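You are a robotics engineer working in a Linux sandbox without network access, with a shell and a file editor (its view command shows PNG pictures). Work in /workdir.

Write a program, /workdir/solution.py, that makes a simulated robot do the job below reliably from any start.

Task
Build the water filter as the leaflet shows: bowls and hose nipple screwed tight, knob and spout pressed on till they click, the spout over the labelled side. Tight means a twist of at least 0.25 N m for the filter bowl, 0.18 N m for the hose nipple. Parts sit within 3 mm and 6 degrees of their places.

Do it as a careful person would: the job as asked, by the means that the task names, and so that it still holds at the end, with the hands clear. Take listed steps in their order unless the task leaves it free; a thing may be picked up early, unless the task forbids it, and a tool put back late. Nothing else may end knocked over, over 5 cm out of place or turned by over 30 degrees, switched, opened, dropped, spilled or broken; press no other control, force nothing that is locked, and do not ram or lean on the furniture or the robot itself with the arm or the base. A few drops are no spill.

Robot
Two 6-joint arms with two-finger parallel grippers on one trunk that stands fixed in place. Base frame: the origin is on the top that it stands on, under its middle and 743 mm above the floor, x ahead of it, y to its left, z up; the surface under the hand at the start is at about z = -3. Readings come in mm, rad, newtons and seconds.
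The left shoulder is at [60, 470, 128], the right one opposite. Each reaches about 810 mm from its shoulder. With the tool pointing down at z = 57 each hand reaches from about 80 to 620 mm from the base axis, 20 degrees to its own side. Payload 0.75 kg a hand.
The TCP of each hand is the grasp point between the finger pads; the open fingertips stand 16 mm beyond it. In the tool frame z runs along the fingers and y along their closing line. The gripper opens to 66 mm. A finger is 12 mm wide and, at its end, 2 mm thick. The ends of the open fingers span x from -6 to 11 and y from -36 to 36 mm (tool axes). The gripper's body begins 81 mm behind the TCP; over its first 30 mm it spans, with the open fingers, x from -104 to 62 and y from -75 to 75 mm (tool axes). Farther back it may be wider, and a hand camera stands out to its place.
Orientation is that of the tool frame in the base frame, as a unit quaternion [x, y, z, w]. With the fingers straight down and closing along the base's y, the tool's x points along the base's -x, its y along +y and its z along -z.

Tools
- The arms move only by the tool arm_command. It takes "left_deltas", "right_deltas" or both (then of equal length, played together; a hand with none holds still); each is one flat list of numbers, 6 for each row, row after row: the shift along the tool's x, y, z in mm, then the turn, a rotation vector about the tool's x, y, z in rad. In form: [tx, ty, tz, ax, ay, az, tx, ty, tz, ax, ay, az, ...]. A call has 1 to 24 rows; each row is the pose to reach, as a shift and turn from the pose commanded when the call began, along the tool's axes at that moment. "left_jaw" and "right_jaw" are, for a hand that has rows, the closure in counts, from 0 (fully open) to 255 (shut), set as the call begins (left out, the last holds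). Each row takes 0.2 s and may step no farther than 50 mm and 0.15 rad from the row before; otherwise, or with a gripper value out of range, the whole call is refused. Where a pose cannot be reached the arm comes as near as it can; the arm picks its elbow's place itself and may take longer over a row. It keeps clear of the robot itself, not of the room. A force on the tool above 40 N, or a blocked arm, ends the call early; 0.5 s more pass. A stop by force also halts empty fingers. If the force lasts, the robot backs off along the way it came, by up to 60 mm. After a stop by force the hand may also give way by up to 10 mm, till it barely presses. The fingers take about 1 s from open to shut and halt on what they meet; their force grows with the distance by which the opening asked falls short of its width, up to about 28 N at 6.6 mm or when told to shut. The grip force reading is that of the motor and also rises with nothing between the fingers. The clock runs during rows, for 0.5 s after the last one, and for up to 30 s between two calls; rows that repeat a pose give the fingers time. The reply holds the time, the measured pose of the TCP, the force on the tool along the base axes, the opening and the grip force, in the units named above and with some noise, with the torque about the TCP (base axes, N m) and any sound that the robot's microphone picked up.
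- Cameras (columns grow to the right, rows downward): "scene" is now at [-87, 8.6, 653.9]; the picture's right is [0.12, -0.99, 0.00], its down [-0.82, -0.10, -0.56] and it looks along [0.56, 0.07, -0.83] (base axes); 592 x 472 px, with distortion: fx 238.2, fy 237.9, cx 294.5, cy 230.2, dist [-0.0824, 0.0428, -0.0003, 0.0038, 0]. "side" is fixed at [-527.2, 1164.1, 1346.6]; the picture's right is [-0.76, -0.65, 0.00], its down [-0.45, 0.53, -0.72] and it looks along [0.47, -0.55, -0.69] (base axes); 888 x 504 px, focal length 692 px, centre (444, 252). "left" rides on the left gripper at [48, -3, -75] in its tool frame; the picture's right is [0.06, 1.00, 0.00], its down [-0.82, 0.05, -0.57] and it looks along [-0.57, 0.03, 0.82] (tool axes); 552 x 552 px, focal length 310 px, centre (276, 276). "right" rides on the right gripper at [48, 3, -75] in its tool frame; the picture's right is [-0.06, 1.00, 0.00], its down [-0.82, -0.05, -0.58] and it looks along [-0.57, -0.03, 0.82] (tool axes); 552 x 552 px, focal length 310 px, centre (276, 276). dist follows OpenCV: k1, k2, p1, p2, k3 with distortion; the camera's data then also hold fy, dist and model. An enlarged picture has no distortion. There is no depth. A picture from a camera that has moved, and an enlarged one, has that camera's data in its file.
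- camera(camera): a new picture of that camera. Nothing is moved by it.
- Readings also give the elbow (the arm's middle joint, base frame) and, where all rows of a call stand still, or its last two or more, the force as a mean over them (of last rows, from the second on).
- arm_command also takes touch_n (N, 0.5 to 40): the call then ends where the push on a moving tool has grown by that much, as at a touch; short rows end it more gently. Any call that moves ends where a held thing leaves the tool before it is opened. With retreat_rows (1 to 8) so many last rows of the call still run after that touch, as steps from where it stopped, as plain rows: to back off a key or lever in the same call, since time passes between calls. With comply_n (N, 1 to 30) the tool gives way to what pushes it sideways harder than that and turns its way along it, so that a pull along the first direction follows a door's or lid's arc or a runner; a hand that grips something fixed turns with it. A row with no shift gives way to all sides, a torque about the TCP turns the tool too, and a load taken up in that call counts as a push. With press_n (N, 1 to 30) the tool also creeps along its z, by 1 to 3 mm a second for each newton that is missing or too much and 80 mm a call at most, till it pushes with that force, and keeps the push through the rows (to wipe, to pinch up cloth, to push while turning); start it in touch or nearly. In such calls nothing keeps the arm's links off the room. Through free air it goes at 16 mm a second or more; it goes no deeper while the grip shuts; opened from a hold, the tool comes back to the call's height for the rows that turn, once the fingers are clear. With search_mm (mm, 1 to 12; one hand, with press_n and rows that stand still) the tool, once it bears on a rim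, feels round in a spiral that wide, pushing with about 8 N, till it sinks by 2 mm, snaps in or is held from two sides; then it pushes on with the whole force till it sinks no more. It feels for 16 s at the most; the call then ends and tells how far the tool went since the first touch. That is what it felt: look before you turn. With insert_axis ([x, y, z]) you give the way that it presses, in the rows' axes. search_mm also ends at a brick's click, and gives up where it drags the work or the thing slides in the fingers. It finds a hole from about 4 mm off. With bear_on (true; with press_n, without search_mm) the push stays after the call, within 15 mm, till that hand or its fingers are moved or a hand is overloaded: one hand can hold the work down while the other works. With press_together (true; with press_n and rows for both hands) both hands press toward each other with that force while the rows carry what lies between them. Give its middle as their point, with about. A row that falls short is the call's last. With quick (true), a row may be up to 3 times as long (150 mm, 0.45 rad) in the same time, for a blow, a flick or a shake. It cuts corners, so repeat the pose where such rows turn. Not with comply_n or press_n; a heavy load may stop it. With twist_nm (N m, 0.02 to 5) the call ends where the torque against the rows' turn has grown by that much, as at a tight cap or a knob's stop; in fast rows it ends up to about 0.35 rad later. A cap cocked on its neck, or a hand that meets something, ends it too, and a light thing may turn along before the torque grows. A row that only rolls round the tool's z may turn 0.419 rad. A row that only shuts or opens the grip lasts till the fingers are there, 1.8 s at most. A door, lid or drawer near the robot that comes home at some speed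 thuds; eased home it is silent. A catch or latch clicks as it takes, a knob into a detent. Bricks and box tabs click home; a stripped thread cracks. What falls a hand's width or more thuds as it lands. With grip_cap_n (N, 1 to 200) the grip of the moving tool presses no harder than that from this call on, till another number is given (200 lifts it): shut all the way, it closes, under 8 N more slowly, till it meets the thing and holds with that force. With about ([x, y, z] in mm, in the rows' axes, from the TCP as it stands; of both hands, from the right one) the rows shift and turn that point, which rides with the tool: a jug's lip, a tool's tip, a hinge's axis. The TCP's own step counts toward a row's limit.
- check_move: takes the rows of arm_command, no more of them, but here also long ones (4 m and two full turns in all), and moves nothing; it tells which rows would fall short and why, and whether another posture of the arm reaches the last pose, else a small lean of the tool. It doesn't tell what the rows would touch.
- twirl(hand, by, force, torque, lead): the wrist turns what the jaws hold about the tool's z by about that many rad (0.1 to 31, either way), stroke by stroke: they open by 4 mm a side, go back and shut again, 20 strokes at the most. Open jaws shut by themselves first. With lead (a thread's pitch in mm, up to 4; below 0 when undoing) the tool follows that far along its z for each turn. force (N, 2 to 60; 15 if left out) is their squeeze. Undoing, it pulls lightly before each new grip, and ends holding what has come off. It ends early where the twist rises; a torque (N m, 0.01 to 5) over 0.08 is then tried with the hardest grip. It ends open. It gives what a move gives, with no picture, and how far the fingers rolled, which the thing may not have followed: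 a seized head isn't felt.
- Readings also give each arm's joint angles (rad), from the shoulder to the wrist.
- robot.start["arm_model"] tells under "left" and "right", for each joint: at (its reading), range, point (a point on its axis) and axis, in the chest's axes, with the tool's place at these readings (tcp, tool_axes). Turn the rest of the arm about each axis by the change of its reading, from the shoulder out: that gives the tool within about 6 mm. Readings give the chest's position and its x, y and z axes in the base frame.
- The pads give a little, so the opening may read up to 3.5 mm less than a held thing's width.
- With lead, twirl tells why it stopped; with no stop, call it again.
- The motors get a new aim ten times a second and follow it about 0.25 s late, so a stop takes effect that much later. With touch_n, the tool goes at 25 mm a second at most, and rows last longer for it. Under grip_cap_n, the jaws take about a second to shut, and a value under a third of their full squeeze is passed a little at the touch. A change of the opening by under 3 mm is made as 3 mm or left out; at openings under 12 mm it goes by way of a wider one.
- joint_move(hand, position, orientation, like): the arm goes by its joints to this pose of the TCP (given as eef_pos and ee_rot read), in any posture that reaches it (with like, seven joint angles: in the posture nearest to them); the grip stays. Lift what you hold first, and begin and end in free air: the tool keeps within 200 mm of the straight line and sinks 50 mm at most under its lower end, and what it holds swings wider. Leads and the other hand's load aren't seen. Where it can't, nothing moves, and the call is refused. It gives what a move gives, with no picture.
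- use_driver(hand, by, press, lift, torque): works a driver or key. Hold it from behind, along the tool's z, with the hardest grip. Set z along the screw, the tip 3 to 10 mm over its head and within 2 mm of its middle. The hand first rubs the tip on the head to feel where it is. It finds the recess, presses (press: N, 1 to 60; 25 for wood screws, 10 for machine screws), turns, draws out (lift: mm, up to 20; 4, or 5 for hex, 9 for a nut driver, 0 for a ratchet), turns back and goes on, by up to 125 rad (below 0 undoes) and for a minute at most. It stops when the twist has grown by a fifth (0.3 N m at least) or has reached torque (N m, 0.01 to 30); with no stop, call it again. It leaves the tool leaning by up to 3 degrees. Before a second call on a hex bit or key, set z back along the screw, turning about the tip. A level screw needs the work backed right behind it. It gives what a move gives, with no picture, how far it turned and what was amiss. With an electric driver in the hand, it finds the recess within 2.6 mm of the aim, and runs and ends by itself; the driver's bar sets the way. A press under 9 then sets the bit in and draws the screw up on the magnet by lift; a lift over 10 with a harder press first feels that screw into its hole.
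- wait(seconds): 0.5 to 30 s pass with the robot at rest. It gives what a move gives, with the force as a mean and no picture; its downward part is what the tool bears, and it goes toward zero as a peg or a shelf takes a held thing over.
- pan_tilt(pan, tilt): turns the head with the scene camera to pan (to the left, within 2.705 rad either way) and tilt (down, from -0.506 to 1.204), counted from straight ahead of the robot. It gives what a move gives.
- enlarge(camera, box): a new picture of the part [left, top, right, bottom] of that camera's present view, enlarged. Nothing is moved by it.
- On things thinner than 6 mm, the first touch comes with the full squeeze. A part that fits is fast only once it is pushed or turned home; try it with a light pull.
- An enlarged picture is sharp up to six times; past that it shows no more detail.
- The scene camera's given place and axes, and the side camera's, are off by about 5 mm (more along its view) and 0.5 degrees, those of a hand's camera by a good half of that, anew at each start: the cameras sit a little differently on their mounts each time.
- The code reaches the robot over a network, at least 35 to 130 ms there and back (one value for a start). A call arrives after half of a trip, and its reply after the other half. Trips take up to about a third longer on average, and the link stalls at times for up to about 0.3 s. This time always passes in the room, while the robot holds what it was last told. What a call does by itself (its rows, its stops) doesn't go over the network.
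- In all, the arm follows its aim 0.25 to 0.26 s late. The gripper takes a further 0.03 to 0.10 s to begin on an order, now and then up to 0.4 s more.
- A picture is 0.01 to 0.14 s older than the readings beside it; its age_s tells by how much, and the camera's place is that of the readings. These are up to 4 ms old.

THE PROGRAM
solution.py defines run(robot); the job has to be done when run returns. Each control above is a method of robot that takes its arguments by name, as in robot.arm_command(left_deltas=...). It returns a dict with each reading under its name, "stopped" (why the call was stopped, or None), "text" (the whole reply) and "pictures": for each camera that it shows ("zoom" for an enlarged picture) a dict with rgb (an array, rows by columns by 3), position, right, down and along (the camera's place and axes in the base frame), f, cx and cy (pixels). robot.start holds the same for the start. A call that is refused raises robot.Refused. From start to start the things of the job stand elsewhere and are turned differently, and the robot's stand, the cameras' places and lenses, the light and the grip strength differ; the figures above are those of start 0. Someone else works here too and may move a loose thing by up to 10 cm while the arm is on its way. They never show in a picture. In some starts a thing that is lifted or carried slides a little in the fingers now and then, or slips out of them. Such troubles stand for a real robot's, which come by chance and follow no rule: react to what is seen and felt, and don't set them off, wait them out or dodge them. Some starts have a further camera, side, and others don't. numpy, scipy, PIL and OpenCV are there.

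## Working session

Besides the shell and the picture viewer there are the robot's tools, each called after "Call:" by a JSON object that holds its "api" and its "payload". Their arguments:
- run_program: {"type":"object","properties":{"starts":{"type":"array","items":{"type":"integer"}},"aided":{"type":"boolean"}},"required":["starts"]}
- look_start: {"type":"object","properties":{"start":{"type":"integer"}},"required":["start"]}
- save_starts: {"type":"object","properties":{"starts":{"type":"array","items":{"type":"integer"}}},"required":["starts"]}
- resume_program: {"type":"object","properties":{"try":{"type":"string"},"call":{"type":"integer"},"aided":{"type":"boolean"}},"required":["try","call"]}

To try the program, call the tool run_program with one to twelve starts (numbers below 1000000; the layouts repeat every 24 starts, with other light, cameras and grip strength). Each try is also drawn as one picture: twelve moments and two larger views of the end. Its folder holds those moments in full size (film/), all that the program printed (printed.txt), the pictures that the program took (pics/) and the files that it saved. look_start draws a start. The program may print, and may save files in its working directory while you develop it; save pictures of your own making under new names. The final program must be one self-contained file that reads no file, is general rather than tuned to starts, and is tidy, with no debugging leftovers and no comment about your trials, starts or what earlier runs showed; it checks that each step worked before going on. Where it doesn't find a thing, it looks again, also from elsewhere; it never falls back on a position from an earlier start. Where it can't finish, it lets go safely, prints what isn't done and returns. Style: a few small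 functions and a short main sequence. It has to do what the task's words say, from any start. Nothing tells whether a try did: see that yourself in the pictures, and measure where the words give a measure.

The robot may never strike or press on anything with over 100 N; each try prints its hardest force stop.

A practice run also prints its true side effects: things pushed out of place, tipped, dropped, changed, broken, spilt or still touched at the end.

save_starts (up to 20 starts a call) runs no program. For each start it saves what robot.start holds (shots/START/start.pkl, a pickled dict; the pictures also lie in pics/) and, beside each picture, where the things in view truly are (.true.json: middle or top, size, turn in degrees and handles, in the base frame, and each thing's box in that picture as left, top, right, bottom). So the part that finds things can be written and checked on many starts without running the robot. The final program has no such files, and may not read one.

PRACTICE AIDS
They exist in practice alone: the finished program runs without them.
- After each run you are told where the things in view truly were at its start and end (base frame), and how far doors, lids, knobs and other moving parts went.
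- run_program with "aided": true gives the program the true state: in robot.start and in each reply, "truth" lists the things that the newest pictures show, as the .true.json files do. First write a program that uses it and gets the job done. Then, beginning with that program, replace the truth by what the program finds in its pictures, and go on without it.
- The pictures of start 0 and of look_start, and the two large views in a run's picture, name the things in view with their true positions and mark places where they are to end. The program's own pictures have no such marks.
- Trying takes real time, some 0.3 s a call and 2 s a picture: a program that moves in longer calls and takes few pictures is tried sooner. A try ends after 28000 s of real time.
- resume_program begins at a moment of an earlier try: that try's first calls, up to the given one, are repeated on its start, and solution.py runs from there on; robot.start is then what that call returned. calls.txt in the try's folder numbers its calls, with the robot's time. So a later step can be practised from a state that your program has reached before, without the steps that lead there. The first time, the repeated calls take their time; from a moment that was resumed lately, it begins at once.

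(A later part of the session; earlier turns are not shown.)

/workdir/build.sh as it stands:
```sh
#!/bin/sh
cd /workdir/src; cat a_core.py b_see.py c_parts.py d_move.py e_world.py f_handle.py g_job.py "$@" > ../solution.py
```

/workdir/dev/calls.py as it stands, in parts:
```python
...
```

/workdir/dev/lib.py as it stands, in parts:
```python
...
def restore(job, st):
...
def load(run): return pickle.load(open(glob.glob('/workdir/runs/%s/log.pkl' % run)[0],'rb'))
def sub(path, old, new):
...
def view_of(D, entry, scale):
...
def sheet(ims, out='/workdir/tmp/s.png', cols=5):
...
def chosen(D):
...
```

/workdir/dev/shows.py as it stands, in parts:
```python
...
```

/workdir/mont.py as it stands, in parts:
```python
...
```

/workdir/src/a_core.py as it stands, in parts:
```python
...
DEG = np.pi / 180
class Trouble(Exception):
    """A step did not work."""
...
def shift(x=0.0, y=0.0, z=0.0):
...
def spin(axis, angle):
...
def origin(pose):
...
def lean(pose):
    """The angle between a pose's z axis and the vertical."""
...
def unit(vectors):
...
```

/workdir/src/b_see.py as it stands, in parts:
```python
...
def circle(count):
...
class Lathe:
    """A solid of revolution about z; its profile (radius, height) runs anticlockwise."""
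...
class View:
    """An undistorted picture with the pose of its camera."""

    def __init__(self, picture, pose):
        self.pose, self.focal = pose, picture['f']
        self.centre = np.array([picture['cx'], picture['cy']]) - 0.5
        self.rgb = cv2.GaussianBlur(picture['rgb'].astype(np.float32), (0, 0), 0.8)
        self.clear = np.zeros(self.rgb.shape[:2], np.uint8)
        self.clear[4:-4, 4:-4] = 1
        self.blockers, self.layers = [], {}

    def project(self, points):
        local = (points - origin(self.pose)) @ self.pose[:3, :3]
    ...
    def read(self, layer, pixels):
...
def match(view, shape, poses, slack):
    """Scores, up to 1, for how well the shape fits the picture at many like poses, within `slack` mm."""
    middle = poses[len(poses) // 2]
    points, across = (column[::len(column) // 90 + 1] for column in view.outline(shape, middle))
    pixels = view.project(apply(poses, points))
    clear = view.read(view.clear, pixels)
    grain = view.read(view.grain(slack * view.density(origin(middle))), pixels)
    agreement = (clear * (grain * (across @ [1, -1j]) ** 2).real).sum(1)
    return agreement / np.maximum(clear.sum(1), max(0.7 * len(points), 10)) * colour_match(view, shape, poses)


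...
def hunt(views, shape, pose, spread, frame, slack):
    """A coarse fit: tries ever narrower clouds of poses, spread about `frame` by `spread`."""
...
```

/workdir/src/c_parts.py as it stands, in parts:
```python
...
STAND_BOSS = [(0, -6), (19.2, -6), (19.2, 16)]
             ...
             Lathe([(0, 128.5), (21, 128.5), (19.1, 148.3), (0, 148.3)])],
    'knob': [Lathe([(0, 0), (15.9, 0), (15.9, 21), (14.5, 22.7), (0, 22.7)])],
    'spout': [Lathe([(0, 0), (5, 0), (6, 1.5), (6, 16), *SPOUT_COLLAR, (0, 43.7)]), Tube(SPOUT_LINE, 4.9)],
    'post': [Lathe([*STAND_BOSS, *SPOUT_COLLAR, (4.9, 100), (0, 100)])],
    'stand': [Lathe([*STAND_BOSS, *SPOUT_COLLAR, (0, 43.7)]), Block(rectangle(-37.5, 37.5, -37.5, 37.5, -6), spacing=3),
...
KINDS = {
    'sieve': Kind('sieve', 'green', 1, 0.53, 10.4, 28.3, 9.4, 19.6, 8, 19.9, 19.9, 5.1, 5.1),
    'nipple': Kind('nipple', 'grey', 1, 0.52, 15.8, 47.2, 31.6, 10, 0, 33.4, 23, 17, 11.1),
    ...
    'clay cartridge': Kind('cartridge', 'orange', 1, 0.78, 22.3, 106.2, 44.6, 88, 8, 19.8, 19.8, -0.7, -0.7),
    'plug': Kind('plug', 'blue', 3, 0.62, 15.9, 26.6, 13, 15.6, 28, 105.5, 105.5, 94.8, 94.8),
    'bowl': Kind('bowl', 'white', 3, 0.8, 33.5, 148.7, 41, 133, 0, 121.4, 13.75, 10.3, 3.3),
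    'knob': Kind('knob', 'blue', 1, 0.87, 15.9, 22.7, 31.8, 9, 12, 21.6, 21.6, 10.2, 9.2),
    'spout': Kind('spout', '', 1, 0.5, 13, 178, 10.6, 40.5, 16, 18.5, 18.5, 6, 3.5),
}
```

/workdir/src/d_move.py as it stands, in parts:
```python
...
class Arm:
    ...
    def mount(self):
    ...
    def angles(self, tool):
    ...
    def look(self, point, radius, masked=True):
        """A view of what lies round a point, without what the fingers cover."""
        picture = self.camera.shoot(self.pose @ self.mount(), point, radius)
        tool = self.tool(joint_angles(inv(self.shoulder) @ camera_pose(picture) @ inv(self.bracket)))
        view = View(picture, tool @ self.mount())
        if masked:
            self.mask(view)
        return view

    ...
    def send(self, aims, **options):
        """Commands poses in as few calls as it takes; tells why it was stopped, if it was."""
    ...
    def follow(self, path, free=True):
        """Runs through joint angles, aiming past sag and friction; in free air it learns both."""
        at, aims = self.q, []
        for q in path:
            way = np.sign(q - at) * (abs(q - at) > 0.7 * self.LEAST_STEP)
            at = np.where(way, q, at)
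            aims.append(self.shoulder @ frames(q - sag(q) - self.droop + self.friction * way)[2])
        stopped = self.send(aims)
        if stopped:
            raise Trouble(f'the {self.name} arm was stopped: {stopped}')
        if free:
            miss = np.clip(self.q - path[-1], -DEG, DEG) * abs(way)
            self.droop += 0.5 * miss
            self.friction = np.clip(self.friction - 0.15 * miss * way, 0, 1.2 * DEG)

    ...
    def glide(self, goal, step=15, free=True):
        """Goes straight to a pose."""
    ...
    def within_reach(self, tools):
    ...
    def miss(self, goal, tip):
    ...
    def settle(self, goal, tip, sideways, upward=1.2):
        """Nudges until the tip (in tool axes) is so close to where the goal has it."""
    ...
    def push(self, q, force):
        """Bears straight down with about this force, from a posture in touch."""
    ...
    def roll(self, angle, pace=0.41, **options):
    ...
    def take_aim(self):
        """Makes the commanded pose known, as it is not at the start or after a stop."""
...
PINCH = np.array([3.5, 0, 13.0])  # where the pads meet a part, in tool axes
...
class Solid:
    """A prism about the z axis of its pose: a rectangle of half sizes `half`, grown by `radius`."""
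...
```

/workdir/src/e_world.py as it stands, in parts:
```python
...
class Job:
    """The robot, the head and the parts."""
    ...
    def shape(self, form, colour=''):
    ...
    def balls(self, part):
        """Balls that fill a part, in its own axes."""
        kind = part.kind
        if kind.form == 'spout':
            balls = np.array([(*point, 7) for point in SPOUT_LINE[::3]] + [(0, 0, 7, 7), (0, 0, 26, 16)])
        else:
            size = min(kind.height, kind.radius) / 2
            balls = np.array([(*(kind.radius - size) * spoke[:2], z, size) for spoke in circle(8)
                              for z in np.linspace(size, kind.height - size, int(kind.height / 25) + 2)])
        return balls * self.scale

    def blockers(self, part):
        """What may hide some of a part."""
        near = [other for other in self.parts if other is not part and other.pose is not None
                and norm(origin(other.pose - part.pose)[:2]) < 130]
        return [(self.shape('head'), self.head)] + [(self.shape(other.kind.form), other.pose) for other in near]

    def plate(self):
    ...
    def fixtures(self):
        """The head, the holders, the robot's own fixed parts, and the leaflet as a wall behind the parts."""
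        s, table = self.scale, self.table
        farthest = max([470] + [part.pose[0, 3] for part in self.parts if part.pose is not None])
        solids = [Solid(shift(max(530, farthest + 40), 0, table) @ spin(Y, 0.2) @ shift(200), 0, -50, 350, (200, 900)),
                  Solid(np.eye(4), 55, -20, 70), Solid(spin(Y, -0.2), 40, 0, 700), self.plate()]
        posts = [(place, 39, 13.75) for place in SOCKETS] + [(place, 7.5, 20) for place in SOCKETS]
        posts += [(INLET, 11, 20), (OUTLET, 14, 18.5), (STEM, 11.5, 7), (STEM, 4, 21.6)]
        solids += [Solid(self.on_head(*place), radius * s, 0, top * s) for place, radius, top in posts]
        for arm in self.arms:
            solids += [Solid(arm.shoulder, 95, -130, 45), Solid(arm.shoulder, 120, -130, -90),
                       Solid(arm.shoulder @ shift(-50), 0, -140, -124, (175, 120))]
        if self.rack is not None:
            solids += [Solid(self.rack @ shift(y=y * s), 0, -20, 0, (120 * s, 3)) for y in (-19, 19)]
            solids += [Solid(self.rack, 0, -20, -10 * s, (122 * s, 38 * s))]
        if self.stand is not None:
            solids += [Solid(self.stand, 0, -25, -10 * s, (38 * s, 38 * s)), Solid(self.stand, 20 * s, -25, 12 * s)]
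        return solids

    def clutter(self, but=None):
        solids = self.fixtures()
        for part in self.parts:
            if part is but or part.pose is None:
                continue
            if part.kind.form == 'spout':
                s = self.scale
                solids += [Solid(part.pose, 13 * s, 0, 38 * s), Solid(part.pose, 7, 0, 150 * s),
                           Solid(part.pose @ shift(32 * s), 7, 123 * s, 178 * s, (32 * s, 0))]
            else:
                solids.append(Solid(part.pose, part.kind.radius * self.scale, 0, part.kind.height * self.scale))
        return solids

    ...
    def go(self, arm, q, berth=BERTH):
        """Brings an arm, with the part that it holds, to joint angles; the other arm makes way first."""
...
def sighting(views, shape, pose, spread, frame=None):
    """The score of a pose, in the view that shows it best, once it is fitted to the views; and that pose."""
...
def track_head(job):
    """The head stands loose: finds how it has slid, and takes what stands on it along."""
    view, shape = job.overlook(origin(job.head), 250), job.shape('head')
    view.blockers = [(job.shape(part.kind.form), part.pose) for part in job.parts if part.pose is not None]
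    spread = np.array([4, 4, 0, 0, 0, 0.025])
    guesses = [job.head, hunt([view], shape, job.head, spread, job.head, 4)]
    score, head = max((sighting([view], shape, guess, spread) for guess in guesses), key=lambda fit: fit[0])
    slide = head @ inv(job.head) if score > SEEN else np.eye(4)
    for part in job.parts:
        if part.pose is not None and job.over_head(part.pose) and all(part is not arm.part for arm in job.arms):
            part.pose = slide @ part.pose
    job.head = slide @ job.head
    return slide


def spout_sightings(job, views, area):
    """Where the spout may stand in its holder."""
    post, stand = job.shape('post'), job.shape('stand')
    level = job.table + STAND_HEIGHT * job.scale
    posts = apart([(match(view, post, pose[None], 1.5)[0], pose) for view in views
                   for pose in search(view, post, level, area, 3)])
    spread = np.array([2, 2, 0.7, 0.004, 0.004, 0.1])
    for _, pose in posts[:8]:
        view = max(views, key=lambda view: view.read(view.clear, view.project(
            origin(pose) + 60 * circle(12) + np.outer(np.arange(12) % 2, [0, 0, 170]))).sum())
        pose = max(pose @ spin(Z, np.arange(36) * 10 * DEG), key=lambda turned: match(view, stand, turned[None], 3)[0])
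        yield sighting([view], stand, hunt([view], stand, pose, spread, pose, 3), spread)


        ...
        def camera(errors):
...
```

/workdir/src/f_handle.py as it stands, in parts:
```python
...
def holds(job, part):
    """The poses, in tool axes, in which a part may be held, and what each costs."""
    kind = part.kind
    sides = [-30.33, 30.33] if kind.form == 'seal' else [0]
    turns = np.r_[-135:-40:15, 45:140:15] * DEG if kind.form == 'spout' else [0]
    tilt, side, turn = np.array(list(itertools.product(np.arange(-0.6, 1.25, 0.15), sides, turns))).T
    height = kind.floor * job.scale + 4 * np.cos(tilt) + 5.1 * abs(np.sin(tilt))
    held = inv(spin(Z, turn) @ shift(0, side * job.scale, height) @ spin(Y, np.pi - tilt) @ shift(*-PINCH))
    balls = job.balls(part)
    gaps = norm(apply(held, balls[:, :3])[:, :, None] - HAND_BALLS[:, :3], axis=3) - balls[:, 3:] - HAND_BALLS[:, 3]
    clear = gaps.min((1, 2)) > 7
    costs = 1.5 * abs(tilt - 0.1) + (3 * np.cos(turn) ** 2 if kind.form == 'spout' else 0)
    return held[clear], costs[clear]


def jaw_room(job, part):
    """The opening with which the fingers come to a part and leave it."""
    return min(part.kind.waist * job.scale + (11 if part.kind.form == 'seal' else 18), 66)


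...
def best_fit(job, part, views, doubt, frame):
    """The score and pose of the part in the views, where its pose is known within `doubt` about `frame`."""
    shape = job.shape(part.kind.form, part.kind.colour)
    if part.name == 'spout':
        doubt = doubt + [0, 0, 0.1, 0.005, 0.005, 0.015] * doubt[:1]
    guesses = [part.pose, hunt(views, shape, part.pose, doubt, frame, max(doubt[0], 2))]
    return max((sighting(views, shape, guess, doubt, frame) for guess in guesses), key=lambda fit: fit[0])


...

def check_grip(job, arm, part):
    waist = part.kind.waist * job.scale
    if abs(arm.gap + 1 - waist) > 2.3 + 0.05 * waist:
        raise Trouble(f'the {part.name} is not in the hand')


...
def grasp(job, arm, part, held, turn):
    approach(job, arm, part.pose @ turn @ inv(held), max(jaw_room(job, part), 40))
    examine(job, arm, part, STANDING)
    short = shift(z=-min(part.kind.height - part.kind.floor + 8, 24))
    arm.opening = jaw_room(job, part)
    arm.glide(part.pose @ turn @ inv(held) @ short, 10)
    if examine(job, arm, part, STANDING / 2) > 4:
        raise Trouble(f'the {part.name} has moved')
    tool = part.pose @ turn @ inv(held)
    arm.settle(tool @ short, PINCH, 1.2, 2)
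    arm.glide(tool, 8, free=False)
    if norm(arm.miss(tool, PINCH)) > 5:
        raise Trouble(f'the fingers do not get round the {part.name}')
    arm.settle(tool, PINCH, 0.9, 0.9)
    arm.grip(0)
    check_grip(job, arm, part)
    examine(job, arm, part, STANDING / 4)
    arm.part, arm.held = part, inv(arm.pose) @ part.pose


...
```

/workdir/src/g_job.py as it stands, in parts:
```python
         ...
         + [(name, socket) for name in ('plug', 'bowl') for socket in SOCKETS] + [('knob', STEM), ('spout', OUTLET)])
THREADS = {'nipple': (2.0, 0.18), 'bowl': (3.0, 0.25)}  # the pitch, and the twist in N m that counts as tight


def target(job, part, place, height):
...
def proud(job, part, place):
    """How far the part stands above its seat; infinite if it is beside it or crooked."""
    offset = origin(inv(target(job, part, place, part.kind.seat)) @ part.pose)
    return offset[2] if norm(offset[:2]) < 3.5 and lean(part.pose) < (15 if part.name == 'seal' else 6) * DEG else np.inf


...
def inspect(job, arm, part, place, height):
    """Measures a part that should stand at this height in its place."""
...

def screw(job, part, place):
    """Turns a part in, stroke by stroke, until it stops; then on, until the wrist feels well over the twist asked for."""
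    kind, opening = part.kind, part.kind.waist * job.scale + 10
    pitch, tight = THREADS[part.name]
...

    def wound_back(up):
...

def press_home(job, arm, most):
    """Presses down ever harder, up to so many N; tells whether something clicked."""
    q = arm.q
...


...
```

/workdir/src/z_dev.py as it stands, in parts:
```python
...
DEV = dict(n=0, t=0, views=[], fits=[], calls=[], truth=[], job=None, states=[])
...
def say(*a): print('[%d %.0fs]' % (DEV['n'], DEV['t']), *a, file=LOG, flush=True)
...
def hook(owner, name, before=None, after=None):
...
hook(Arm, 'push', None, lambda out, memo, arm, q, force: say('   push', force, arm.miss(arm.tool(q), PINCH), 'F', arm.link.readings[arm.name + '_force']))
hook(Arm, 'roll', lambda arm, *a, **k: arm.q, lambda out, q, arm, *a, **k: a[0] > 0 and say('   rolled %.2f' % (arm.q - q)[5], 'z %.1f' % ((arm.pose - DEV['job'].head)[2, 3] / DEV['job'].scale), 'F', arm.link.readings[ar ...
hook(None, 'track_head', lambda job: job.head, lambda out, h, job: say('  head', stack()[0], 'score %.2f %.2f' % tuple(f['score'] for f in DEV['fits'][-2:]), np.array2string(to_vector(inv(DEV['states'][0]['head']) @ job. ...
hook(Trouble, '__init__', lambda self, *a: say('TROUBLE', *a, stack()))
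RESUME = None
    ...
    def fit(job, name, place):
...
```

```bash
cd /workdir && python3 - <<'EOF'
exec(open('/workdir/dev/lib.py').read())
for run in ('018','019'):
    rows=[]
    for path in sorted(glob.glob('/workdir/runs/%s*/log.pkl' % run)):
        D=pickle.load(open(path,'rb')); C=[c for c in D['calls'] if 'left_eef_pos' in c['r']]
        for a,b,c in zip(C,C[1:],C[2:]):
            if c['by'][1]=='grip' and c['by'][2] in('grasp','take'):
                h='left' if 'left_deltas' in c['kw'] else 'right'; p=[np.array(x['r'][h+'_eef_pos']) for x in (a,b,c)]
                rows.append((*(p[2]-p[1]), (p[2]-p[1])@unit(p[1]-p[0]), b['by'][2]=='glide', c['r']['t']-b['r']['t']))
    R=np.array(rows); print(run,len(R),'rms',np.sqrt((R[:,:3]**2).mean(0)),'along',R[:,3].mean().round(2),'pct',np.percentile(norm(R[:,:3],axis=1),[25,50,75,90,100]), 'dt', R[:,5].mean())
# drift between the end of a move and the picture that follows it
rows=[]
for path in sorted(glob.glob('/workdir/runs/019*/log.pkl')):
    D=pickle.load(open(path,'rb')); job=restore(Job(FakeRobot),D['state']); C={c['n']:c for c in D['calls']}
    for f in chosen(D):
        n=D['views'][f['views'][0][0]]['n']; n-=len(f['views'])-1
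        c=C[n]; b=C[n-1]
        if 'left_eef_pos' in b['r'] and c['kw'].get('camera')!='scene':
            arm=job.arms[c['kw']['camera']=='right']; job.link.readings=b['r']; rows.append((b['by'][2],norm(origin(f['views'][0][1]@inv(arm.mount())-arm.pose))))
for k in {r[0] for r in rows}: print(k,np.percentile([r[1] for r in rows if r[0]==k],[50,90,100]))
EOF
```

```text
018 31 rms [0.65 0.62 0.69] along 0.5 pct [0.51 0.88 1.3  1.55 3.  ] dt 1.2838709677419327
019 121 rms [0.61 0.72 0.7 ] along 0.4 pct [0.45 0.73 1.26 1.75 4.77] dt 1.2719008264462808
nudge [0.36 0.6  0.69]
glide [0.36 0.58 1.42]
travel [0.34 0.58 0.79]
grasp [0.33 0.55 0.74]
```

```bash
cd /workdir && python3 - <<'EOF'
exec(open('/workdir/dev/lib.py').read())
D=load('019_start26'); st=D['state']
ims=[]
for k,v in enumerate(D['views']):
    if v['n']<16:
        w=view_of(D,(k,st['scene_pose'],[]),1)
        for y in (-470,470):
            c=w.project(np.array([140,y*.83,20.]))
            if 100<c[0]<500 and 100<c[1]<420:
                im=np.clip(w.rgb*1.8,0,255).astype(np.uint8)
                for r,z,col in ((120,0,(255,0,0)),(105,0,(255,255,0)),(95,75,(0,255,0))):
                    for u in w.project(circle(40)*r+[60,y,z]): cv2.circle(im,tuple(u.astype(int)),1,col,-1)
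                ims.append(im)
sheet(ims[:2],cols=2)
EOF
```

```text
(no output)
```

View /workdir/tmp/s.png

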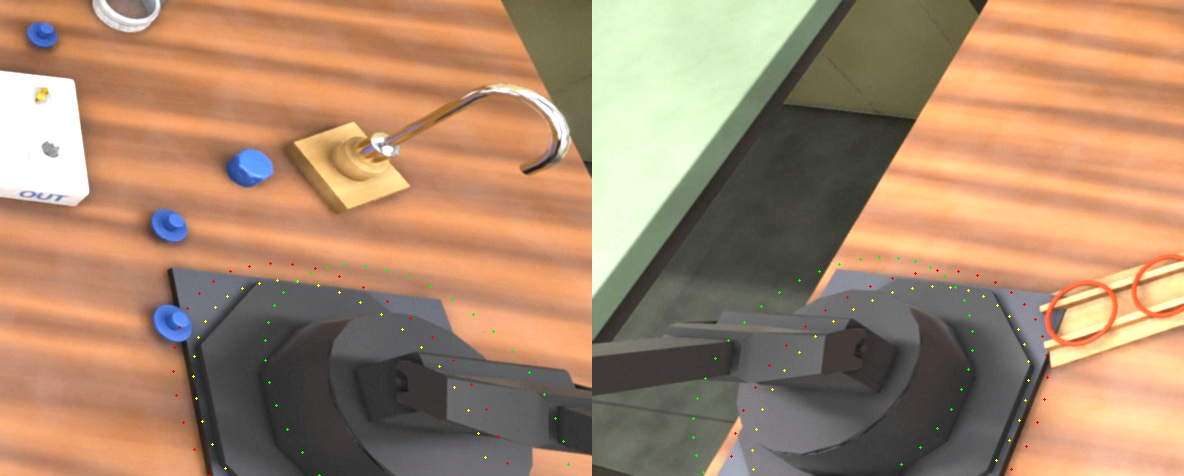

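```bash
cd /workdir
cat > /tmp/e.py <<'EOF'
exec(open('/workdir/dev/lib.py').read())
sub('c_', "28.3, 9.4, 19.6,", "28.4, 9.2, 20.8,")
sub('c_', "26.6, 13, 15.6,", "26.4, 13.3, 17.3,")
sub('c_', "178, 10.6, 40.5, 16, 18.5, 18.5, 6, 3.5", "178, 9.8, 45, 16, 18.5, 18.5, 4.5, 2.5")
sub('b_', "max(0.7 * len(points), 10)", "max(view.least * len(points), 10)")
sub('b_', '''    """An undistorted picture with the pose of its camera."""

    def __init__(self, picture, pose):
        self.pose, self.focal = pose, picture['f']''', '''    """An undistorted picture with the pose of its camera; it should show at `least` that share of a thing."""

    def __init__(self, picture, pose, least=0.7):
        self.pose, self.focal, self.least = pose, picture['f'], least''')
sub('d_', "view = View(picture, tool @ self.mount())", "view = View(picture, tool @ self.mount(), 0.35 if masked else 0.7)")
sub('d_', "stopped = self.send(aims)\n", "stopped = self.send(aims + aims[-1:])\n")
sub('e_', "Solid(arm.shoulder, 95, -130, 45), Solid(arm.shoulder, 120, -130, -90),\n                       Solid(arm.shoulder @ shift(-50), 0, -140, -124, (175, 120))]",
          "Solid(arm.shoulder, 88, -130, 45), Solid(arm.shoulder, 104, -130, -114),\n                       Solid(arm.shoulder @ shift(-55), 0, -140, -126, (170, 112))]")
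sub('e_', '''    spread = np.array([4, 4, 0, 0, 0, 0.025])
    guesses = [job.head, hunt([view], shape, job.head, spread, job.head, 4)]
    score, head = max((sighting([view], shape, guess, spread) for guess in guesses), key=lambda fit: fit[0])
''', '''    spread = np.array([4, 4, 0, 0, 0, 0.02])
    score, head = sighting([view], shape, job.head, spread)
    for width in (1, 3, 8):
        if score < 0.5:
            guess = hunt([view], job.shape('head', 'blue'), job.head, width * spread, job.head, 2 + 2 * width)
            score, head = max((score, head), sighting([view], shape, guess, spread), key=lambda fit: fit[0])
''')
sub('e_', "Solid(self.stand, 0, -25, -10 * s, (38 * s, 38 * s)), Solid(self.stand, 20 * s, -25, 12 * s)", "Solid(self.stand, 0, -25, -6 * s, (38 * s, 38 * s)), Solid(self.stand, 20 * s, -25, 16 * s)")
sub('e_', "Solid(part.pose, 13 * s, 0, 38 * s)", "Solid(part.pose, 13 * s, 0, 42 * s)")
sub('e_', "(0, 0, 26, 16)", "(0, 0, 28, 16)")
sub('e_', '''        return [(self.shape('head'), self.head)] + [(self.shape(other.kind.form), other.pose) for other in near]
''', '''        things = [('head', self.head), ('boss', self.stand)] + [(other.kind.form, other.pose) for other in near]
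        return [(self.shape(form), pose) for form, pose in things if pose is not None]
''')
sub('c_', "    'post': [", "    'boss': [Lathe([*STAND_BOSS, (0, 16)])],\n    'post': [")
sub('f_', '''    height = kind.floor * job.scale + 4 * np.cos(tilt) + 5.1 * abs(np.sin(tilt))
    held = inv(spin(Z, turn) @ shift(0, side * job.scale, height) @ spin(Y, np.pi - tilt) @ shift(*-PINCH))
''', '''    height = kind.floor * job.scale + 4 * np.cos(tilt) + 5.1 * abs(np.sin(tilt))
    beyond = 2 * np.sin(tilt) ** 3 + 2 * np.sign(tilt) * (kind.form == 'spout')
    held = inv(spin(Z, turn) @ shift(beyond, side * job.scale, height) @ spin(Y, np.pi - tilt) @ shift(*-PINCH))
''')
sub('f_', "doubt + [0, 0, 0.1, 0.005, 0.005, 0.015] * doubt[:1]", "doubt + [0, 0, 0.3, 0.005, 0.005, 0.015] * doubt[:1]")
sub('f_', "(11 if part.kind.form == 'seal' else 18), 66)", "{'seal': 11, 'spout': 26}.get(part.name, 18), 66)")
sub('f_', '''    arm.glide(tool, 8, free=False)
    if norm(arm.miss(tool, PINCH)) > 5:
''', '''    arm.glide(tool, 8, free=False)
    if norm(arm.miss(tool, PINCH)) > 7:
''')
s = open('/workdir/src/g_job.py').read()
a, b = s.index("def screw("), s.index("def press_home(")
s = s[:a] + '''def wind_back(job, arm, part, offset, squeeze):
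    """Grips a part from above with the wrist wound back, and its axis so far along the tool's x."""
    grip = shift(*origin(part.pose @ shift(z=part.kind.floor * job.scale))) @ spin(Y, np.pi) @ shift(z=-17)
    tool = arm.tool(np.r_[arm.angles(grip)[:5], -2.85]) @ shift(-offset)
    above = shift(z=24) @ tool
    arm.opening = jaw_room(job, part)
    if norm(arm.miss(above, np.zeros(3))) < 10 and lean(arm.pose) > 3.1:
        arm.roll(-2.85 - arm.q[5])
    else:
        job.go(arm, arm.within_reach(shift(z=6) @ above))
    arm.settle(above, PINCH, 2, 3)
    arm.glide(tool, 8)
    arm.settle(tool, PINCH, 0.8)
    arm.grip(0, squeeze)
    check_grip(job, arm, part)


def unhand(job, arm, part):
    arm.grip(jaw_room(job, part))
    arm.take_aim()
    arm.glide(shift(z=24) @ arm.pose, 10)


def run_down(job, arm, part):
    """Spins a part down its thread with a light grip, stroke by stroke, until it resists."""
    for _ in range(5):
        wind_back(job, arm, part, 0, 12)
        q = arm.q
        arm.push(q, 4)
        stopped = arm.roll(5.7, twist_nm=0.12)
        part.pose = shift(z=(q - arm.q)[5] / (2 * np.pi) * THREADS[part.name][0]) @ part.pose
        resists = stopped or arm.twist > WRIST_DRAG + 0.1 or not in_grip(job, arm, part)
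        unhand(job, arm, part)
        if resists:
            return


def tighten(job, arm, part):
    """Turns a part on in small steps with a firm grip; tells the twist that it took."""
    wind_back(job, arm, part, PINCH[0], 26)
    axis, twists = arm.aim @ shift(PINCH[0]), [0, 0]
    for angle in np.arange(0.05, 1, 0.05):
        if arm.send([axis @ spin(Z, angle) @ shift(-PINCH[0])] * 3) or not in_grip(job, arm, part):
            break
        twists.append(arm.twist - WRIST_DRAG)
        if min(twists[-2:]) > 1.15 * THREADS[part.name][1]:
            break
    unhand(job, arm, part)
    return sorted(twists)[-2]


def screw(job, part, place):
    arm = min(job.arms, key=lambda arm: norm(origin(arm.shoulder - part.pose)))
    twist = 0
    for _ in range(4):
        if twist < 0.08:
            run_down(job, arm, part)
            inspect(job, arm, part, place, part.kind.seat)
        twist = tighten(job, arm, part)
        inspect(job, arm, part, place, part.kind.seat)
        if twist > THREADS[part.name][1]:
            return
    raise Trouble(f'the {part.name} does not get tight')


''' + s[b:]
s = s.replace("that counts as tight\n", "that counts as tight\nWRIST_DRAG = 0.15  # what the wrist's own friction adds to the twist that is read\n")
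s = s.replace("(15 if part.name == 'seal' else 6) * DEG", "(15 if part.kind.height < 25 else 6) * DEG")
open('/workdir/src/g_job.py', 'w').write(s)
sub('f_', '''def check_grip(job, arm, part):
    waist = part.kind.waist * job.scale
    if abs(arm.gap + 1 - waist) > 2.3 + 0.05 * waist:
''', '''def in_grip(job, arm, part):
    waist = part.kind.waist * job.scale
    return abs(arm.gap + 1 - waist) < 2.3 + 0.05 * waist


def check_grip(job, arm, part):
    if not in_grip(job, arm, part):
''')
sub('z_', "'score %.2f %.2f' % tuple(f['score'] for f in DEV['fits'][-2:])", "'score', *['%.2f' % f['score'] for f in DEV['fits'][-4:] if f['n'] == DEV['n']]")
sub('z_', "a[0] > 0 and say(", "k and say(")
sub('z_', "hook(Trouble,", "hook(None, 'tighten', lambda *a: DEV['n'], lambda out, n, job, arm, part: say('  tightened', part.name, '%.2f' % out, *['%.2f/%.0f' % (c['r'][arm.name + '_ft_torque'][2], c['r'][arm.name + '_opening']) for c in DEV['calls'] if c['n'] > n and c['by'][1] == 'tighten']))\nhook(Trouble,")
EOF
python3 /tmp/e.py; ./build.sh z_dev.py; cat dev/t_states.py; cat dev/t_plan.py; python3 dev/fitprof.py knob 019_start0 019_start25 019_start27 019_start29 019_start34 | tail -3
```

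```text
exec(open('/workdir/dev/lib.py').read())
def state(job):
    return dict(head=job.head, scale=job.scale, rack=job.rack, stand=job.stand, scene_pose=job.scene_pose, errors=[a.errors for a in job.arms], brackets=[a.bracket for a in job.arms], gains=[a.camera.gain for a in job.arms] + [job.scene.gain], parts=[(p.pose, p.fitted) for p in job.parts])
for n in map(int, sys.argv[1:]):
    D=pickle.load(open(f'/workdir/runs/014_start{n}/tiles.pkl','rb')); V=[View(p,camera_pose(p)) for p,t in D[:8]]
    job=Job(FakeRobot); job.scene=Camera(job.link,'scene',D[0][0]); job.scene_pose=V[0].pose
    find_head(job,V); align_scene(job,V); take_stock(job,V)
    pickle.dump(state(job),open(f'/workdir/tmp/state{n}.pkl','wb'))
    print(n,[p.name for p in job.parts if p.pose is None], job.rack is not None, 'spout z', job.parts[-1].pose[2,3]-job.table, flush=True)
exec(open('/workdir/dev/lib.py').read())
def tilt(h): return np.arctan2(h[0,2]*-1, -h[2,2])
for n in map(int, sys.argv[1:]):
    job=restore(Job(FakeRobot),pickle.load(open(f'/workdir/tmp/state{n}.pkl','rb'))); t0=time.time(); out=[]
    for name,place in STEPS:
        loose = sorted((p for p in job.parts if p.name == name and not p.fitted), key=lambda p: -p.pose[1, 3])
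        for part in loose:
            goal=target(job,part,place,part.kind.rest)
            c,arm,held,turn=plan(job,part,part.pose,goal)
            if np.isfinite(c): break
        out.append('%s %s%.1f t%.2f'%(name[:3],arm.name[0],c,tilt(held))+(' %s>%s'%(origin(part.pose)[:2].round(),origin(goal)[:2].round()) if c>9 else ''))
        part.pose=target(job,part,place,part.kind.seat); part.fitted=True
    print(n,origin(job.head).round(),'%.0fs'%(time.time()-t0),' | '.join(out),flush=True)
5 15 [16.26 20.16 14.5  22.7 ] score 0.58
old free z [1.8 1.1 1.6 0.7 1.2 0.4 1.9 2.5 1.7 1.3 0.9 1.2 2.2 2.3 1.6] score 0.60
new free z [ 0.2 -0.2  0.8 -1.3 -0.1  0.  -0.7  1.4  1.1 -0.6 -0.7  0.2 -0.1  0.8  0.9] score 0.61
```

```bash
cd /workdir && cat > /tmp/e.py <<'EOF'
exec(open('/workdir/dev/lib.py').read())
sub('f_', "2 * np.sin(tilt) ** 3 + 2 * np.sign", "2 * np.sign")
sub('c_', "(15.9, 0), (15.9, 21), (14.5", "(16.2, 0), (16.2, 20.2), (14.5")
EOF
python3 /tmp/e.py; ./build.sh z_dev.py; (python3 dev/t_states.py 24 25 26 27 28 29 > tmp/a.txt; python3 dev/t_plan.py 24 25 26 27 28 29 > tmp/c.txt) & (python3 dev/t_states.py 30 31 32 33 34 35 > tmp/b.txt; python3 dev/t_plan.py 30 31 32 33 34 35 > tmp/d.txt); wait; cat tmp/a.txt tmp/b.txt | cut -c1-50; cat tmp/c.txt tmp/d.txt | awk -F'|' '{s=substr($1,1,2); for(i=1;i<NF;i++) if($i~/>/) s=s $i; print s, $NF}'
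```

```text
24 [] True spout z 17.29495474969768
25 [] True spout z 15.82985218482492
26 [] True spout z 18.454017424609116
27 [] True spout z 16.967032166027707
28 [] True spout z 16.636173440462144
29 [] True spout z 14.930016693095116
30 [] True spout z 16.870280581294907
31 [] True spout z 16.01999916099118
32 [] True spout z 15.320978534270223
33 [] True spout z 14.2473222560834
34 [] True spout z 17.3432752824945
35 [] True spout z 15.547868082001353
24  spo r2.9 t0.75
25  spo r2.5 t0.75
26  spo r2.8 t0.75
27  spo r3.1 t0.75
28  spo r3.1 t0.75
29  spo r2.7 t0.75
30  spo r3.1 t0.75
31  spo r2.4 t0.75
32  spo r2.6 t0.60
33  spo r2.4 t0.75
34  spo r2.8 t0.75
35  spo r2.5 t0.75
```

```bash
cd /workdir && cat > /tmp/e.py <<'EOF'
exec(open('/workdir/dev/lib.py').read())
sub('e_', "[2, 2, 0.7, 0.004, 0.004, 0.1]", "[2, 2, 0, 0.002, 0.002, 0.1]")
EOF
python3 /tmp/e.py; ./build.sh z_dev.py
```

```text
(no output)
```

Call:
{"api": "run_program", "payload": {"starts": [24,26,27,28,30,31,32,33,35], "aided": true}}

```text
start 24: the program ran to its end; ended at 894 s after 505 calls; force stops 0; side effects: wf plug1 is still touched; picture: runs/020_start24/film.png
truly, at the start (base frame, mm): rubber seal middle [242.0, 575.0, 16.0], turned -91.0 degrees; sediment cartridge middle [477.0, 290.0, 50.0], turned -60.0 degrees; end plug middle [95.0, -93.0, 11.0], turned -56.0 degrees; rubber seal middle [241.0, 495.0, 16.0], turned -91.0 degrees; carbon cartridge middle [475.0, 401.0, 50.0], turned -105.0 degrees; end plug middle [423.0, -52.0, 11.0], turned -90.0 degrees; rubber seal middle [239.0, 414.0, 16.0], turned -91.0 degrees; clay cartridge middle [412.0, 197.0, 50.0], turned -95.0 degrees; end plug middle [290.0, -177.0, 11.0], turned -107.0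 degrees; inlet sieve middle [418.0, 310.0, 12.0], turned -73.0 degrees; filter bowl middle [416.0, 57.0, 72.0], turned -60.0 degrees; filter bowl middle [510.0, -7.0, 72.0], turned -99.0 degrees; filter bowl middle [425.0, -155.0, 72.0], turned -55.0 degrees; hose nipple middle [345.0, 463.0, 21.0], turned -108.0 degrees; filter tap knob middle [119.0, -180.0, 9.0], turned -65.0 degrees; filter spout middle [307.0, -303.0, 107.0], turned -87.0 degrees
truly, at the end (base frame, mm): rubber seal middle [306.0, 204.0, 38.0], turned 39.0 degrees; sediment cartridge middle [306.0, 204.0, 89.0], turned -79.0 degrees; end plug middle [306.0, 203.0, 145.0], turned -15.0 degrees; rubber seal middle [292.0, 2.0, 38.0], turned -153.0 degrees; carbon cartridge middle [298.0, 103.0, 89.0], turned -154.0 degrees; end plug middle [293.0, 4.0, 163.0], turned -3.0 degrees; rubber seal middle [297.0, 104.0, 38.0], turned -156.0 degrees; clay cartridge middle [293.0, 3.0, 99.0], turned -113.0 degrees; end plug middle [299.0, 103.0, 144.0], turned -36.0 degrees; inlet sieve middle [311.0, 287.0, 56.0], turned -78.0 degrees; filter bowl middle [416.0, 57.0, 72.0], turned -60.0 degrees; filter bowl middle [510.0, -7.0, 72.0], turned -99.0 degrees; filter bowl middle [425.0, -155.0, 72.0], turned -55.0 degrees; hose nipple middle [311.0, 287.0, 71.0], turned -111.0 degrees; filter tap knob middle [119.0, -180.0, 9.0], turned -65.0 degrees; filter spout middle [307.0, -303.0, 107.0], turned -87.0 degrees

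    out = inner(*a, **k)
  File "solution.py", line 1639, in fit
    recover(job)
    ~~~~~~~^^^^^
  File "solution.py", line 1626, in recover
    raise RuntimeError('holding')
RuntimeError: holding

fitted 10, real 2029 s, cpu 190

start 26: the program ran to its end; ended at 1546 s after 909 calls; force stops 0; side effects: none; picture: runs/020_start26/film.png
truly, at the start (base frame, mm): rubber seal middle [151.0, 343.0, 9.0], turned -62.0 degrees; sediment cartridge middle [403.0, 149.0, 41.0], turned -92.0 degrees; end plug middle [119.0, -352.0, 4.0], turned -120.0 degrees; rubber seal middle [185.0, 279.0, 9.0], turned -62.0 degrees; carbon cartridge middle [396.0, 238.0, 41.0], turned -92.0 degrees; end plug middle [204.0, -365.0, 4.0], turned -105.0 degrees; rubber seal middle [219.0, 215.0, 9.0], turned -62.0 degrees; clay cartridge middle [393.0, -13.0, 41.0], turned -86.0 degrees; end plug middle [395.0, -277.0, 4.0], turned -83.0 degrees; inlet sieve middle [364.0, 96.0, 5.0], turned -93.0 degrees; filter bowl middle [471.0, -164.0, 61.0], turned -76.0 degrees; filter bowl middle [481.0, -270.0, 61.0], turned -101.0 degrees; filter bowl middle [448.0, -369.0, 61.0], turned -83.0 degrees; hose nipple middle [332.0, 251.0, 14.0], turned -80.0 degrees; filter tap knob middle [270.0, -449.0, 3.0], turned -120.0 degrees; filter spout middle [257.0, -550.0, 93.0], turned -65.0 degrees
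truly, at the end (base frame, mm): rubber seal middle [278.0, -174.0, 29.0], turned -168.0 degrees; sediment cartridge middle [279.0, 12.0, 76.0], turned -107.0 degrees; end plug middle [278.0, -174.0, 129.0], turned -151.0 degrees; rubber seal middle [280.0, -81.0, 29.0], turned -168.0 degrees; carbon cartridge middle [279.0, -82.0, 76.0], turned -92.0 degrees; end plug middle [279.0, 12.0, 128.0], turned 165.0 degrees; rubber seal middle [279.0, 12.0, 29.0], turned -170.0 degrees; clay cartridge middle [278.0, -174.0, 76.0], turned -86.0 degrees; end plug middle [279.0, -81.0, 130.0], turned 20.0 degrees; inlet sieve middle [280.0, 88.0, 46.0], turned 40.0 degrees; filter bowl middle [279.0, 12.0, 100.0], turned -165.0 degrees; filter bowl middle [278.0, -174.0, 100.0], turned -174.0 degrees; filter bowl middle [279.0, -81.0, 100.0], turned -158.0 degrees; hose nipple middle [280.0, 88.0, 60.0], turned -3.0 degrees; filter tap knob middle [302.0, -255.0, 47.0], turned -164.0 degrees; filter spout middle [217.0, -252.0, 111.0], turned -94.0 degrees
fitted 16, real 2964 s, cpu 232

start 27: the program ran to its end; ended at 958 s after 558 calls; force stops 0; side effects: wf plug2 is still touched; picture: runs/020_start27/film.png
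truly, at the start (base frame, mm): rubber seal middle [196.0, 560.0, 18.0], turned -76.0 degrees; sediment cartridge middle [423.0, 387.0, 51.0], turned -93.0 degrees; end plug middle [103.0, -75.0, 12.0], turned -71.0 degrees; rubber seal middle [213.0, 492.0, 18.0], turned -76.0 degrees; carbon cartridge middle [415.0, 459.0, 51.0], turned -85.0 degrees; end plug middle [203.0, -160.0, 12.0], turned -102.0 degrees; rubber seal middle [230.0, 423.0, 18.0], turned -76.0 degrees; clay cartridge middle [398.0, 150.0, 51.0], turned -119.0 degrees; end plug middle [291.0, -197.0, 12.0], turned -97.0 degrees; inlet sieve middle [295.0, 365.0, 13.0], turned -88.0 degrees; filter bowl middle [400.0, -20.0, 72.0], turned -87.0 degrees; filter bowl middle [432.0, -125.0, 72.0], turned -97.0 degrees; filter bowl middle [447.0, -216.0, 72.0], turned -103.0 degrees; hose nipple middle [322.0, 449.0, 22.0], turned -62.0 degrees; filter tap knob middle [208.0, -226.0, 10.0], turned -65.0 degrees; filter spout middle [381.0, -302.0, 106.0], turned -127.0 degrees
truly, at the end (base frame, mm): rubber seal middle [280.0, 6.0, 39.0], turned -154.0 degrees; sediment cartridge middle [288.0, 202.0, 88.0], turned -96.0 degrees; end plug middle [287.0, 202.0, 143.0], turned -44.0 degrees; rubber seal middle [284.0, 105.0, 39.0], turned -170.0 degrees; carbon cartridge middle [284.0, 104.0, 88.0], turned -133.0 degrees; end plug middle [284.0, 103.0, 143.0], turned -60.0 degrees; rubber seal middle [287.0, 202.0, 38.0], turned -138.0 degrees; clay cartridge middle [279.0, 6.0, 102.0], turned -138.0 degrees; end plug middle [278.0, 7.0, 165.0], turned -41.0 degrees; inlet sieve middle [292.0, 283.0, 57.0], turned -92.0 degrees; filter bowl middle [400.0, -20.0, 72.0], turned -87.0 degrees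; filter bowl middle [432.0, -125.0, 72.0], turned -97.0 degrees; filter bowl middle [447.0, -216.0, 72.0], turned -103.0 degrees; hose nipple middle [293.0, 284.0, 71.0], turned -147.0 degrees; filter tap knob middle [208.0, -226.0, 10.0], turned -65.0 degrees; filter spout middle [381.0, -302.0, 106.0], turned -127.0 degrees

    out = inner(*a, **k)
  File "solution.py", line 1639, in fit
    recover(job)
    ~~~~~~~^^^^^
  File "solution.py", line 1626, in recover
    raise RuntimeError('holding')
RuntimeError: holding

fitted 10, real 2145 s, cpu 202

start 28: the program ran to its end; ended at 1376 s after 821 calls; force stops 0; side effects: wf spout is still touched; picture: runs/020_start28/film.png
truly, at the start (base frame, mm): rubber seal middle [266.0, 589.0, 16.0], turned -93.0 degrees; sediment cartridge middle [481.0, 284.0, 52.0], turned -56.0 degrees; end plug middle [81.0, -110.0, 12.0], turned -65.0 degrees; rubber seal middle [262.0, 510.0, 16.0], turned -93.0 degrees; carbon cartridge middle [480.0, 373.0, 52.0], turned -67.0 degrees; end plug middle [172.0, -151.0, 12.0], turned -121.0 degrees; rubber seal middle [258.0, 432.0, 16.0], turned -93.0 degrees; clay cartridge middle [398.0, 233.0, 52.0], turned -97.0 degrees; end plug middle [401.0, -176.0, 12.0], turned -85.0 degrees; inlet sieve middle [416.0, 338.0, 13.0], turned -73.0 degrees; filter bowl middle [469.0, 46.0, 73.0], turned -117.0 degrees; filter bowl middle [445.0, -96.0, 73.0], turned -68.0 degrees; filter bowl middle [495.0, -191.0, 73.0], turned -87.0 degrees; hose nipple middle [405.0, 434.0, 22.0], turned -92.0 degrees; filter tap knob middle [245.0, -200.0, 10.0], turned -102.0 degrees; filter spout middle [322.0, -333.0, 109.0], turned -121.0 degrees
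truly, at the end (base frame, mm): rubber seal middle [285.0, 218.0, 39.0], turned -139.0 degrees; sediment cartridge middle [284.0, 218.0, 90.0], turned -56.0 degrees; end plug middle [284.0, 217.0, 148.0], turned -19.0 degrees; rubber seal middle [285.0, 118.0, 39.0], turned -153.0 degrees; carbon cartridge middle [285.0, 116.0, 90.0], turned -77.0 degrees; end plug middle [285.0, 115.0, 149.0], turned -105.0 degrees; rubber seal middle [285.0, 15.0, 39.0], turned -154.0 degrees; clay cartridge middle [286.0, 15.0, 90.0], turned -128.0 degrees; end plug middle [285.0, 15.0, 147.0], turned -25.0 degrees; inlet sieve middle [284.0, 301.0, 58.0], turned -104.0 degrees; filter bowl middle [285.0, 218.0, 116.0], turned -118.0 degrees; filter bowl middle [285.0, 117.0, 116.0], turned -55.0 degrees; filter bowl middle [285.0, 15.0, 116.0], turned -105.0 degrees; hose nipple middle [284.0, 302.0, 73.0], turned 56.0 degrees; filter tap knob middle [313.0, -73.0, 58.0], turned -177.0 degrees; filter spout middle [221.0, -77.0, 143.0], turned -85.0 degrees

    out = inner(*a, **k)
  File "solution.py", line 1639, in fit
    recover(job)
    ~~~~~~~^^^^^
  File "solution.py", line 1626, in recover
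    raise RuntimeError('holding')
RuntimeError: holding

fitted 15, real 2756 s, cpu 218

start 30: the simulator could not run this start; take another

start 31: the program ran to its end; ended at 1524 s after 894 calls; force stops 0; side effects: none; picture: runs/020_start31/film.png
truly, at the start (base frame, mm): rubber seal middle [269.0, 560.0, 9.0], turned -95.0 degrees; sediment cartridge middle [412.0, 349.0, 42.0], turned -121.0 degrees; end plug middle [161.0, -63.0, 4.0], turned -59.0 degrees; rubber seal middle [262.0, 486.0, 9.0], turned -95.0 degrees; carbon cartridge middle [488.0, 339.0, 42.0], turned -99.0 degrees; end plug middle [397.0, -83.0, 4.0], turned -108.0 degrees; rubber seal middle [255.0, 411.0, 9.0], turned -95.0 degrees; clay cartridge middle [423.0, 253.0, 42.0], turned -108.0 degrees; end plug middle [344.0, -166.0, 4.0], turned -92.0 degrees; inlet sieve middle [345.0, 357.0, 5.0], turned -90.0 degrees; filter bowl middle [477.0, 96.0, 62.0], turned -128.0 degrees; filter bowl middle [477.0, -33.0, 62.0], turned -104.0 degrees; filter bowl middle [457.0, -176.0, 62.0], turned -110.0 degrees; hose nipple middle [372.0, 434.0, 14.0], turned -121.0 degrees; filter tap knob middle [366.0, -219.0, 3.0], turned -84.0 degrees; filter spout middle [324.0, -317.0, 95.0], turned -60.0 degrees
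truly, at the end (base frame, mm): rubber seal middle [285.0, 213.0, 30.0], turned -139.0 degrees; sediment cartridge middle [287.0, 213.0, 78.0], turned -147.0 degrees; end plug middle [287.0, 212.0, 130.0], turned -26.0 degrees; rubber seal middle [293.0, 119.0, 30.0], turned -151.0 degrees; carbon cartridge middle [292.0, 118.0, 78.0], turned -125.0 degrees; end plug middle [298.0, 23.0, 130.0], turned -29.0 degrees; rubber seal middle [299.0, 24.0, 30.0], turned -135.0 degrees; clay cartridge middle [298.0, 23.0, 78.0], turned -134.0 degrees; end plug middle [292.0, 117.0, 130.0], turned 32.0 degrees; inlet sieve middle [282.0, 291.0, 47.0], turned 93.0 degrees; filter bowl middle [286.0, 213.0, 102.0], turned 164.0 degrees; filter bowl middle [292.0, 118.0, 102.0], turned -126.0 degrees; filter bowl middle [299.0, 23.0, 102.0], turned -148.0 degrees; hose nipple middle [281.0, 291.0, 61.0], turned 157.0 degrees; filter tap knob middle [329.0, -57.0, 48.0], turned -139.0 degrees; filter spout middle [242.0, -62.0, 113.0], turned -87.0 degrees
fitted 16, real 2932 s, cpu 222

start 32: the simulator could not run this start; take another

start 33: the program ran to its end; ended at 1562 s after 902 calls; force stops 0; side effects: none; picture: runs/020_start33/film.png
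truly, at the start (base frame, mm): rubber seal middle [192.0, 372.0, 12.0], turned -111.0 degrees; sediment cartridge middle [417.0, 161.0, 43.0], turned -84.0 degrees; end plug middle [140.0, -262.0, 6.0], turned -118.0 degrees; rubber seal middle [167.0, 308.0, 12.0], turned -111.0 degrees; carbon cartridge middle [360.0, 293.0, 43.0], turned -80.0 degrees; end plug middle [199.0, -242.0, 6.0], turned -90.0 degrees; rubber seal middle [143.0, 243.0, 12.0], turned -111.0 degrees; clay cartridge middle [416.0, 67.0, 43.0], turned -79.0 degrees; end plug middle [382.0, -284.0, 6.0], turned -108.0 degrees; inlet sieve middle [337.0, 183.0, 7.0], turned -98.0 degrees; filter bowl middle [404.0, -142.0, 62.0], turned -100.0 degrees; filter bowl middle [460.0, -254.0, 62.0], turned -84.0 degrees; filter bowl middle [484.0, -333.0, 62.0], turned -93.0 degrees; hose nipple middle [289.0, 333.0, 16.0], turned -78.0 degrees; filter tap knob middle [131.0, -368.0, 5.0], turned -83.0 degrees; filter spout middle [448.0, -445.0, 94.0], turned -101.0 degrees
truly, at the end (base frame, mm): rubber seal middle [289.0, -136.0, 31.0], turned -13.0 degrees; sediment cartridge middle [265.0, 48.0, 78.0], turned -106.0 degrees; end plug middle [276.0, -45.0, 129.0], turned -127.0 degrees; rubber seal middle [275.0, -45.0, 31.0], turned -164.0 degrees; carbon cartridge middle [276.0, -45.0, 78.0], turned -118.0 degrees; end plug middle [265.0, 48.0, 129.0], turned 157.0 degrees; rubber seal middle [264.0, 48.0, 31.0], turned -164.0 degrees; clay cartridge middle [286.0, -137.0, 78.0], turned -132.0 degrees; end plug middle [286.0, -136.0, 129.0], turned 154.0 degrees; inlet sieve middle [256.0, 122.0, 48.0], turned -106.0 degrees; filter bowl middle [265.0, 47.0, 101.0], turned -152.0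 degrees; filter bowl middle [287.0, -136.0, 101.0], turned -77.0 degrees; filter bowl middle [276.0, -44.0, 101.0], turned -86.0 degrees; hose nipple middle [256.0, 123.0, 62.0], turned 0.0 degrees; filter tap knob middle [321.0, -213.0, 49.0], turned -152.0 degrees; filter spout middle [236.0, -222.0, 113.0], turned -84.0 degrees
fitted 16, real 2997 s, cpu 230

start 35: the program ran to its end; ended at 1449 s after 858 calls; force stops 0; side effects: none; picture: runs/020_start35/film.png
truly, at the start (base frame, mm): rubber seal middle [198.0, 626.0, 11.0], turned -90.0 degrees; sediment cartridge middle [381.0, 399.0, 42.0], turned -85.0 degrees; end plug middle [117.0, -36.0, 6.0], turned -82.0 degrees; rubber seal middle [197.0, 547.0, 11.0], turned -90.0 degrees; carbon cartridge middle [357.0, 505.0, 42.0], turned -104.0 degrees; end plug middle [305.0, -81.0, 6.0], turned -67.0 degrees; rubber seal middle [197.0, 468.0, 11.0], turned -90.0 degrees; clay cartridge middle [402.0, 334.0, 42.0], turned -78.0 degrees; end plug middle [221.0, -116.0, 6.0], turned -104.0 degrees; inlet sieve middle [344.0, 444.0, 7.0], turned -87.0 degrees; filter bowl middle [400.0, 125.0, 62.0], turned -70.0 degrees; filter bowl middle [524.0, 44.0, 62.0], turned -61.0 degrees; filter bowl middle [520.0, -123.0, 62.0], turned -68.0 degrees; hose nipple middle [284.0, 488.0, 15.0], turned -101.0 degrees; filter tap knob middle [297.0, -188.0, 4.0], turned -93.0 degrees; filter spout middle [192.0, -279.0, 94.0], turned -57.0 degrees
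truly, at the end (base frame, mm): rubber seal middle [254.0, 261.0, 31.0], turned 34.0 degrees; sediment cartridge middle [254.0, 259.0, 77.0], turned -107.0 degrees; end plug middle [254.0, 259.0, 129.0], turned -58.0 degrees; rubber seal middle [267.0, 168.0, 31.0], turned -147.0 degrees; carbon cartridge middle [267.0, 169.0, 77.0], turned -171.0 degrees; end plug middle [281.0, 76.0, 128.0], turned -74.0 degrees; rubber seal middle [280.0, 79.0, 31.0], turned -158.0 degrees; clay cartridge middle [281.0, 76.0, 77.0], turned -115.0 degrees; end plug middle [266.0, 169.0, 128.0], turned -80.0 degrees; inlet sieve middle [243.0, 335.0, 47.0], turned 56.0 degrees; filter bowl middle [254.0, 260.0, 100.0], turned -2.0 degrees; filter bowl middle [267.0, 169.0, 100.0], turned -56.0 degrees; filter bowl middle [280.0, 77.0, 100.0], turned 28.0 degrees; hose nipple middle [243.0, 335.0, 61.0], turned -121.0 degrees; filter tap knob middle [316.0, 2.0, 48.0], turned -9.0 degrees; filter spout middle [232.0, -11.0, 112.0], turned -80.0 degrees
fitted 16, real 2859 s, cpu 243
```

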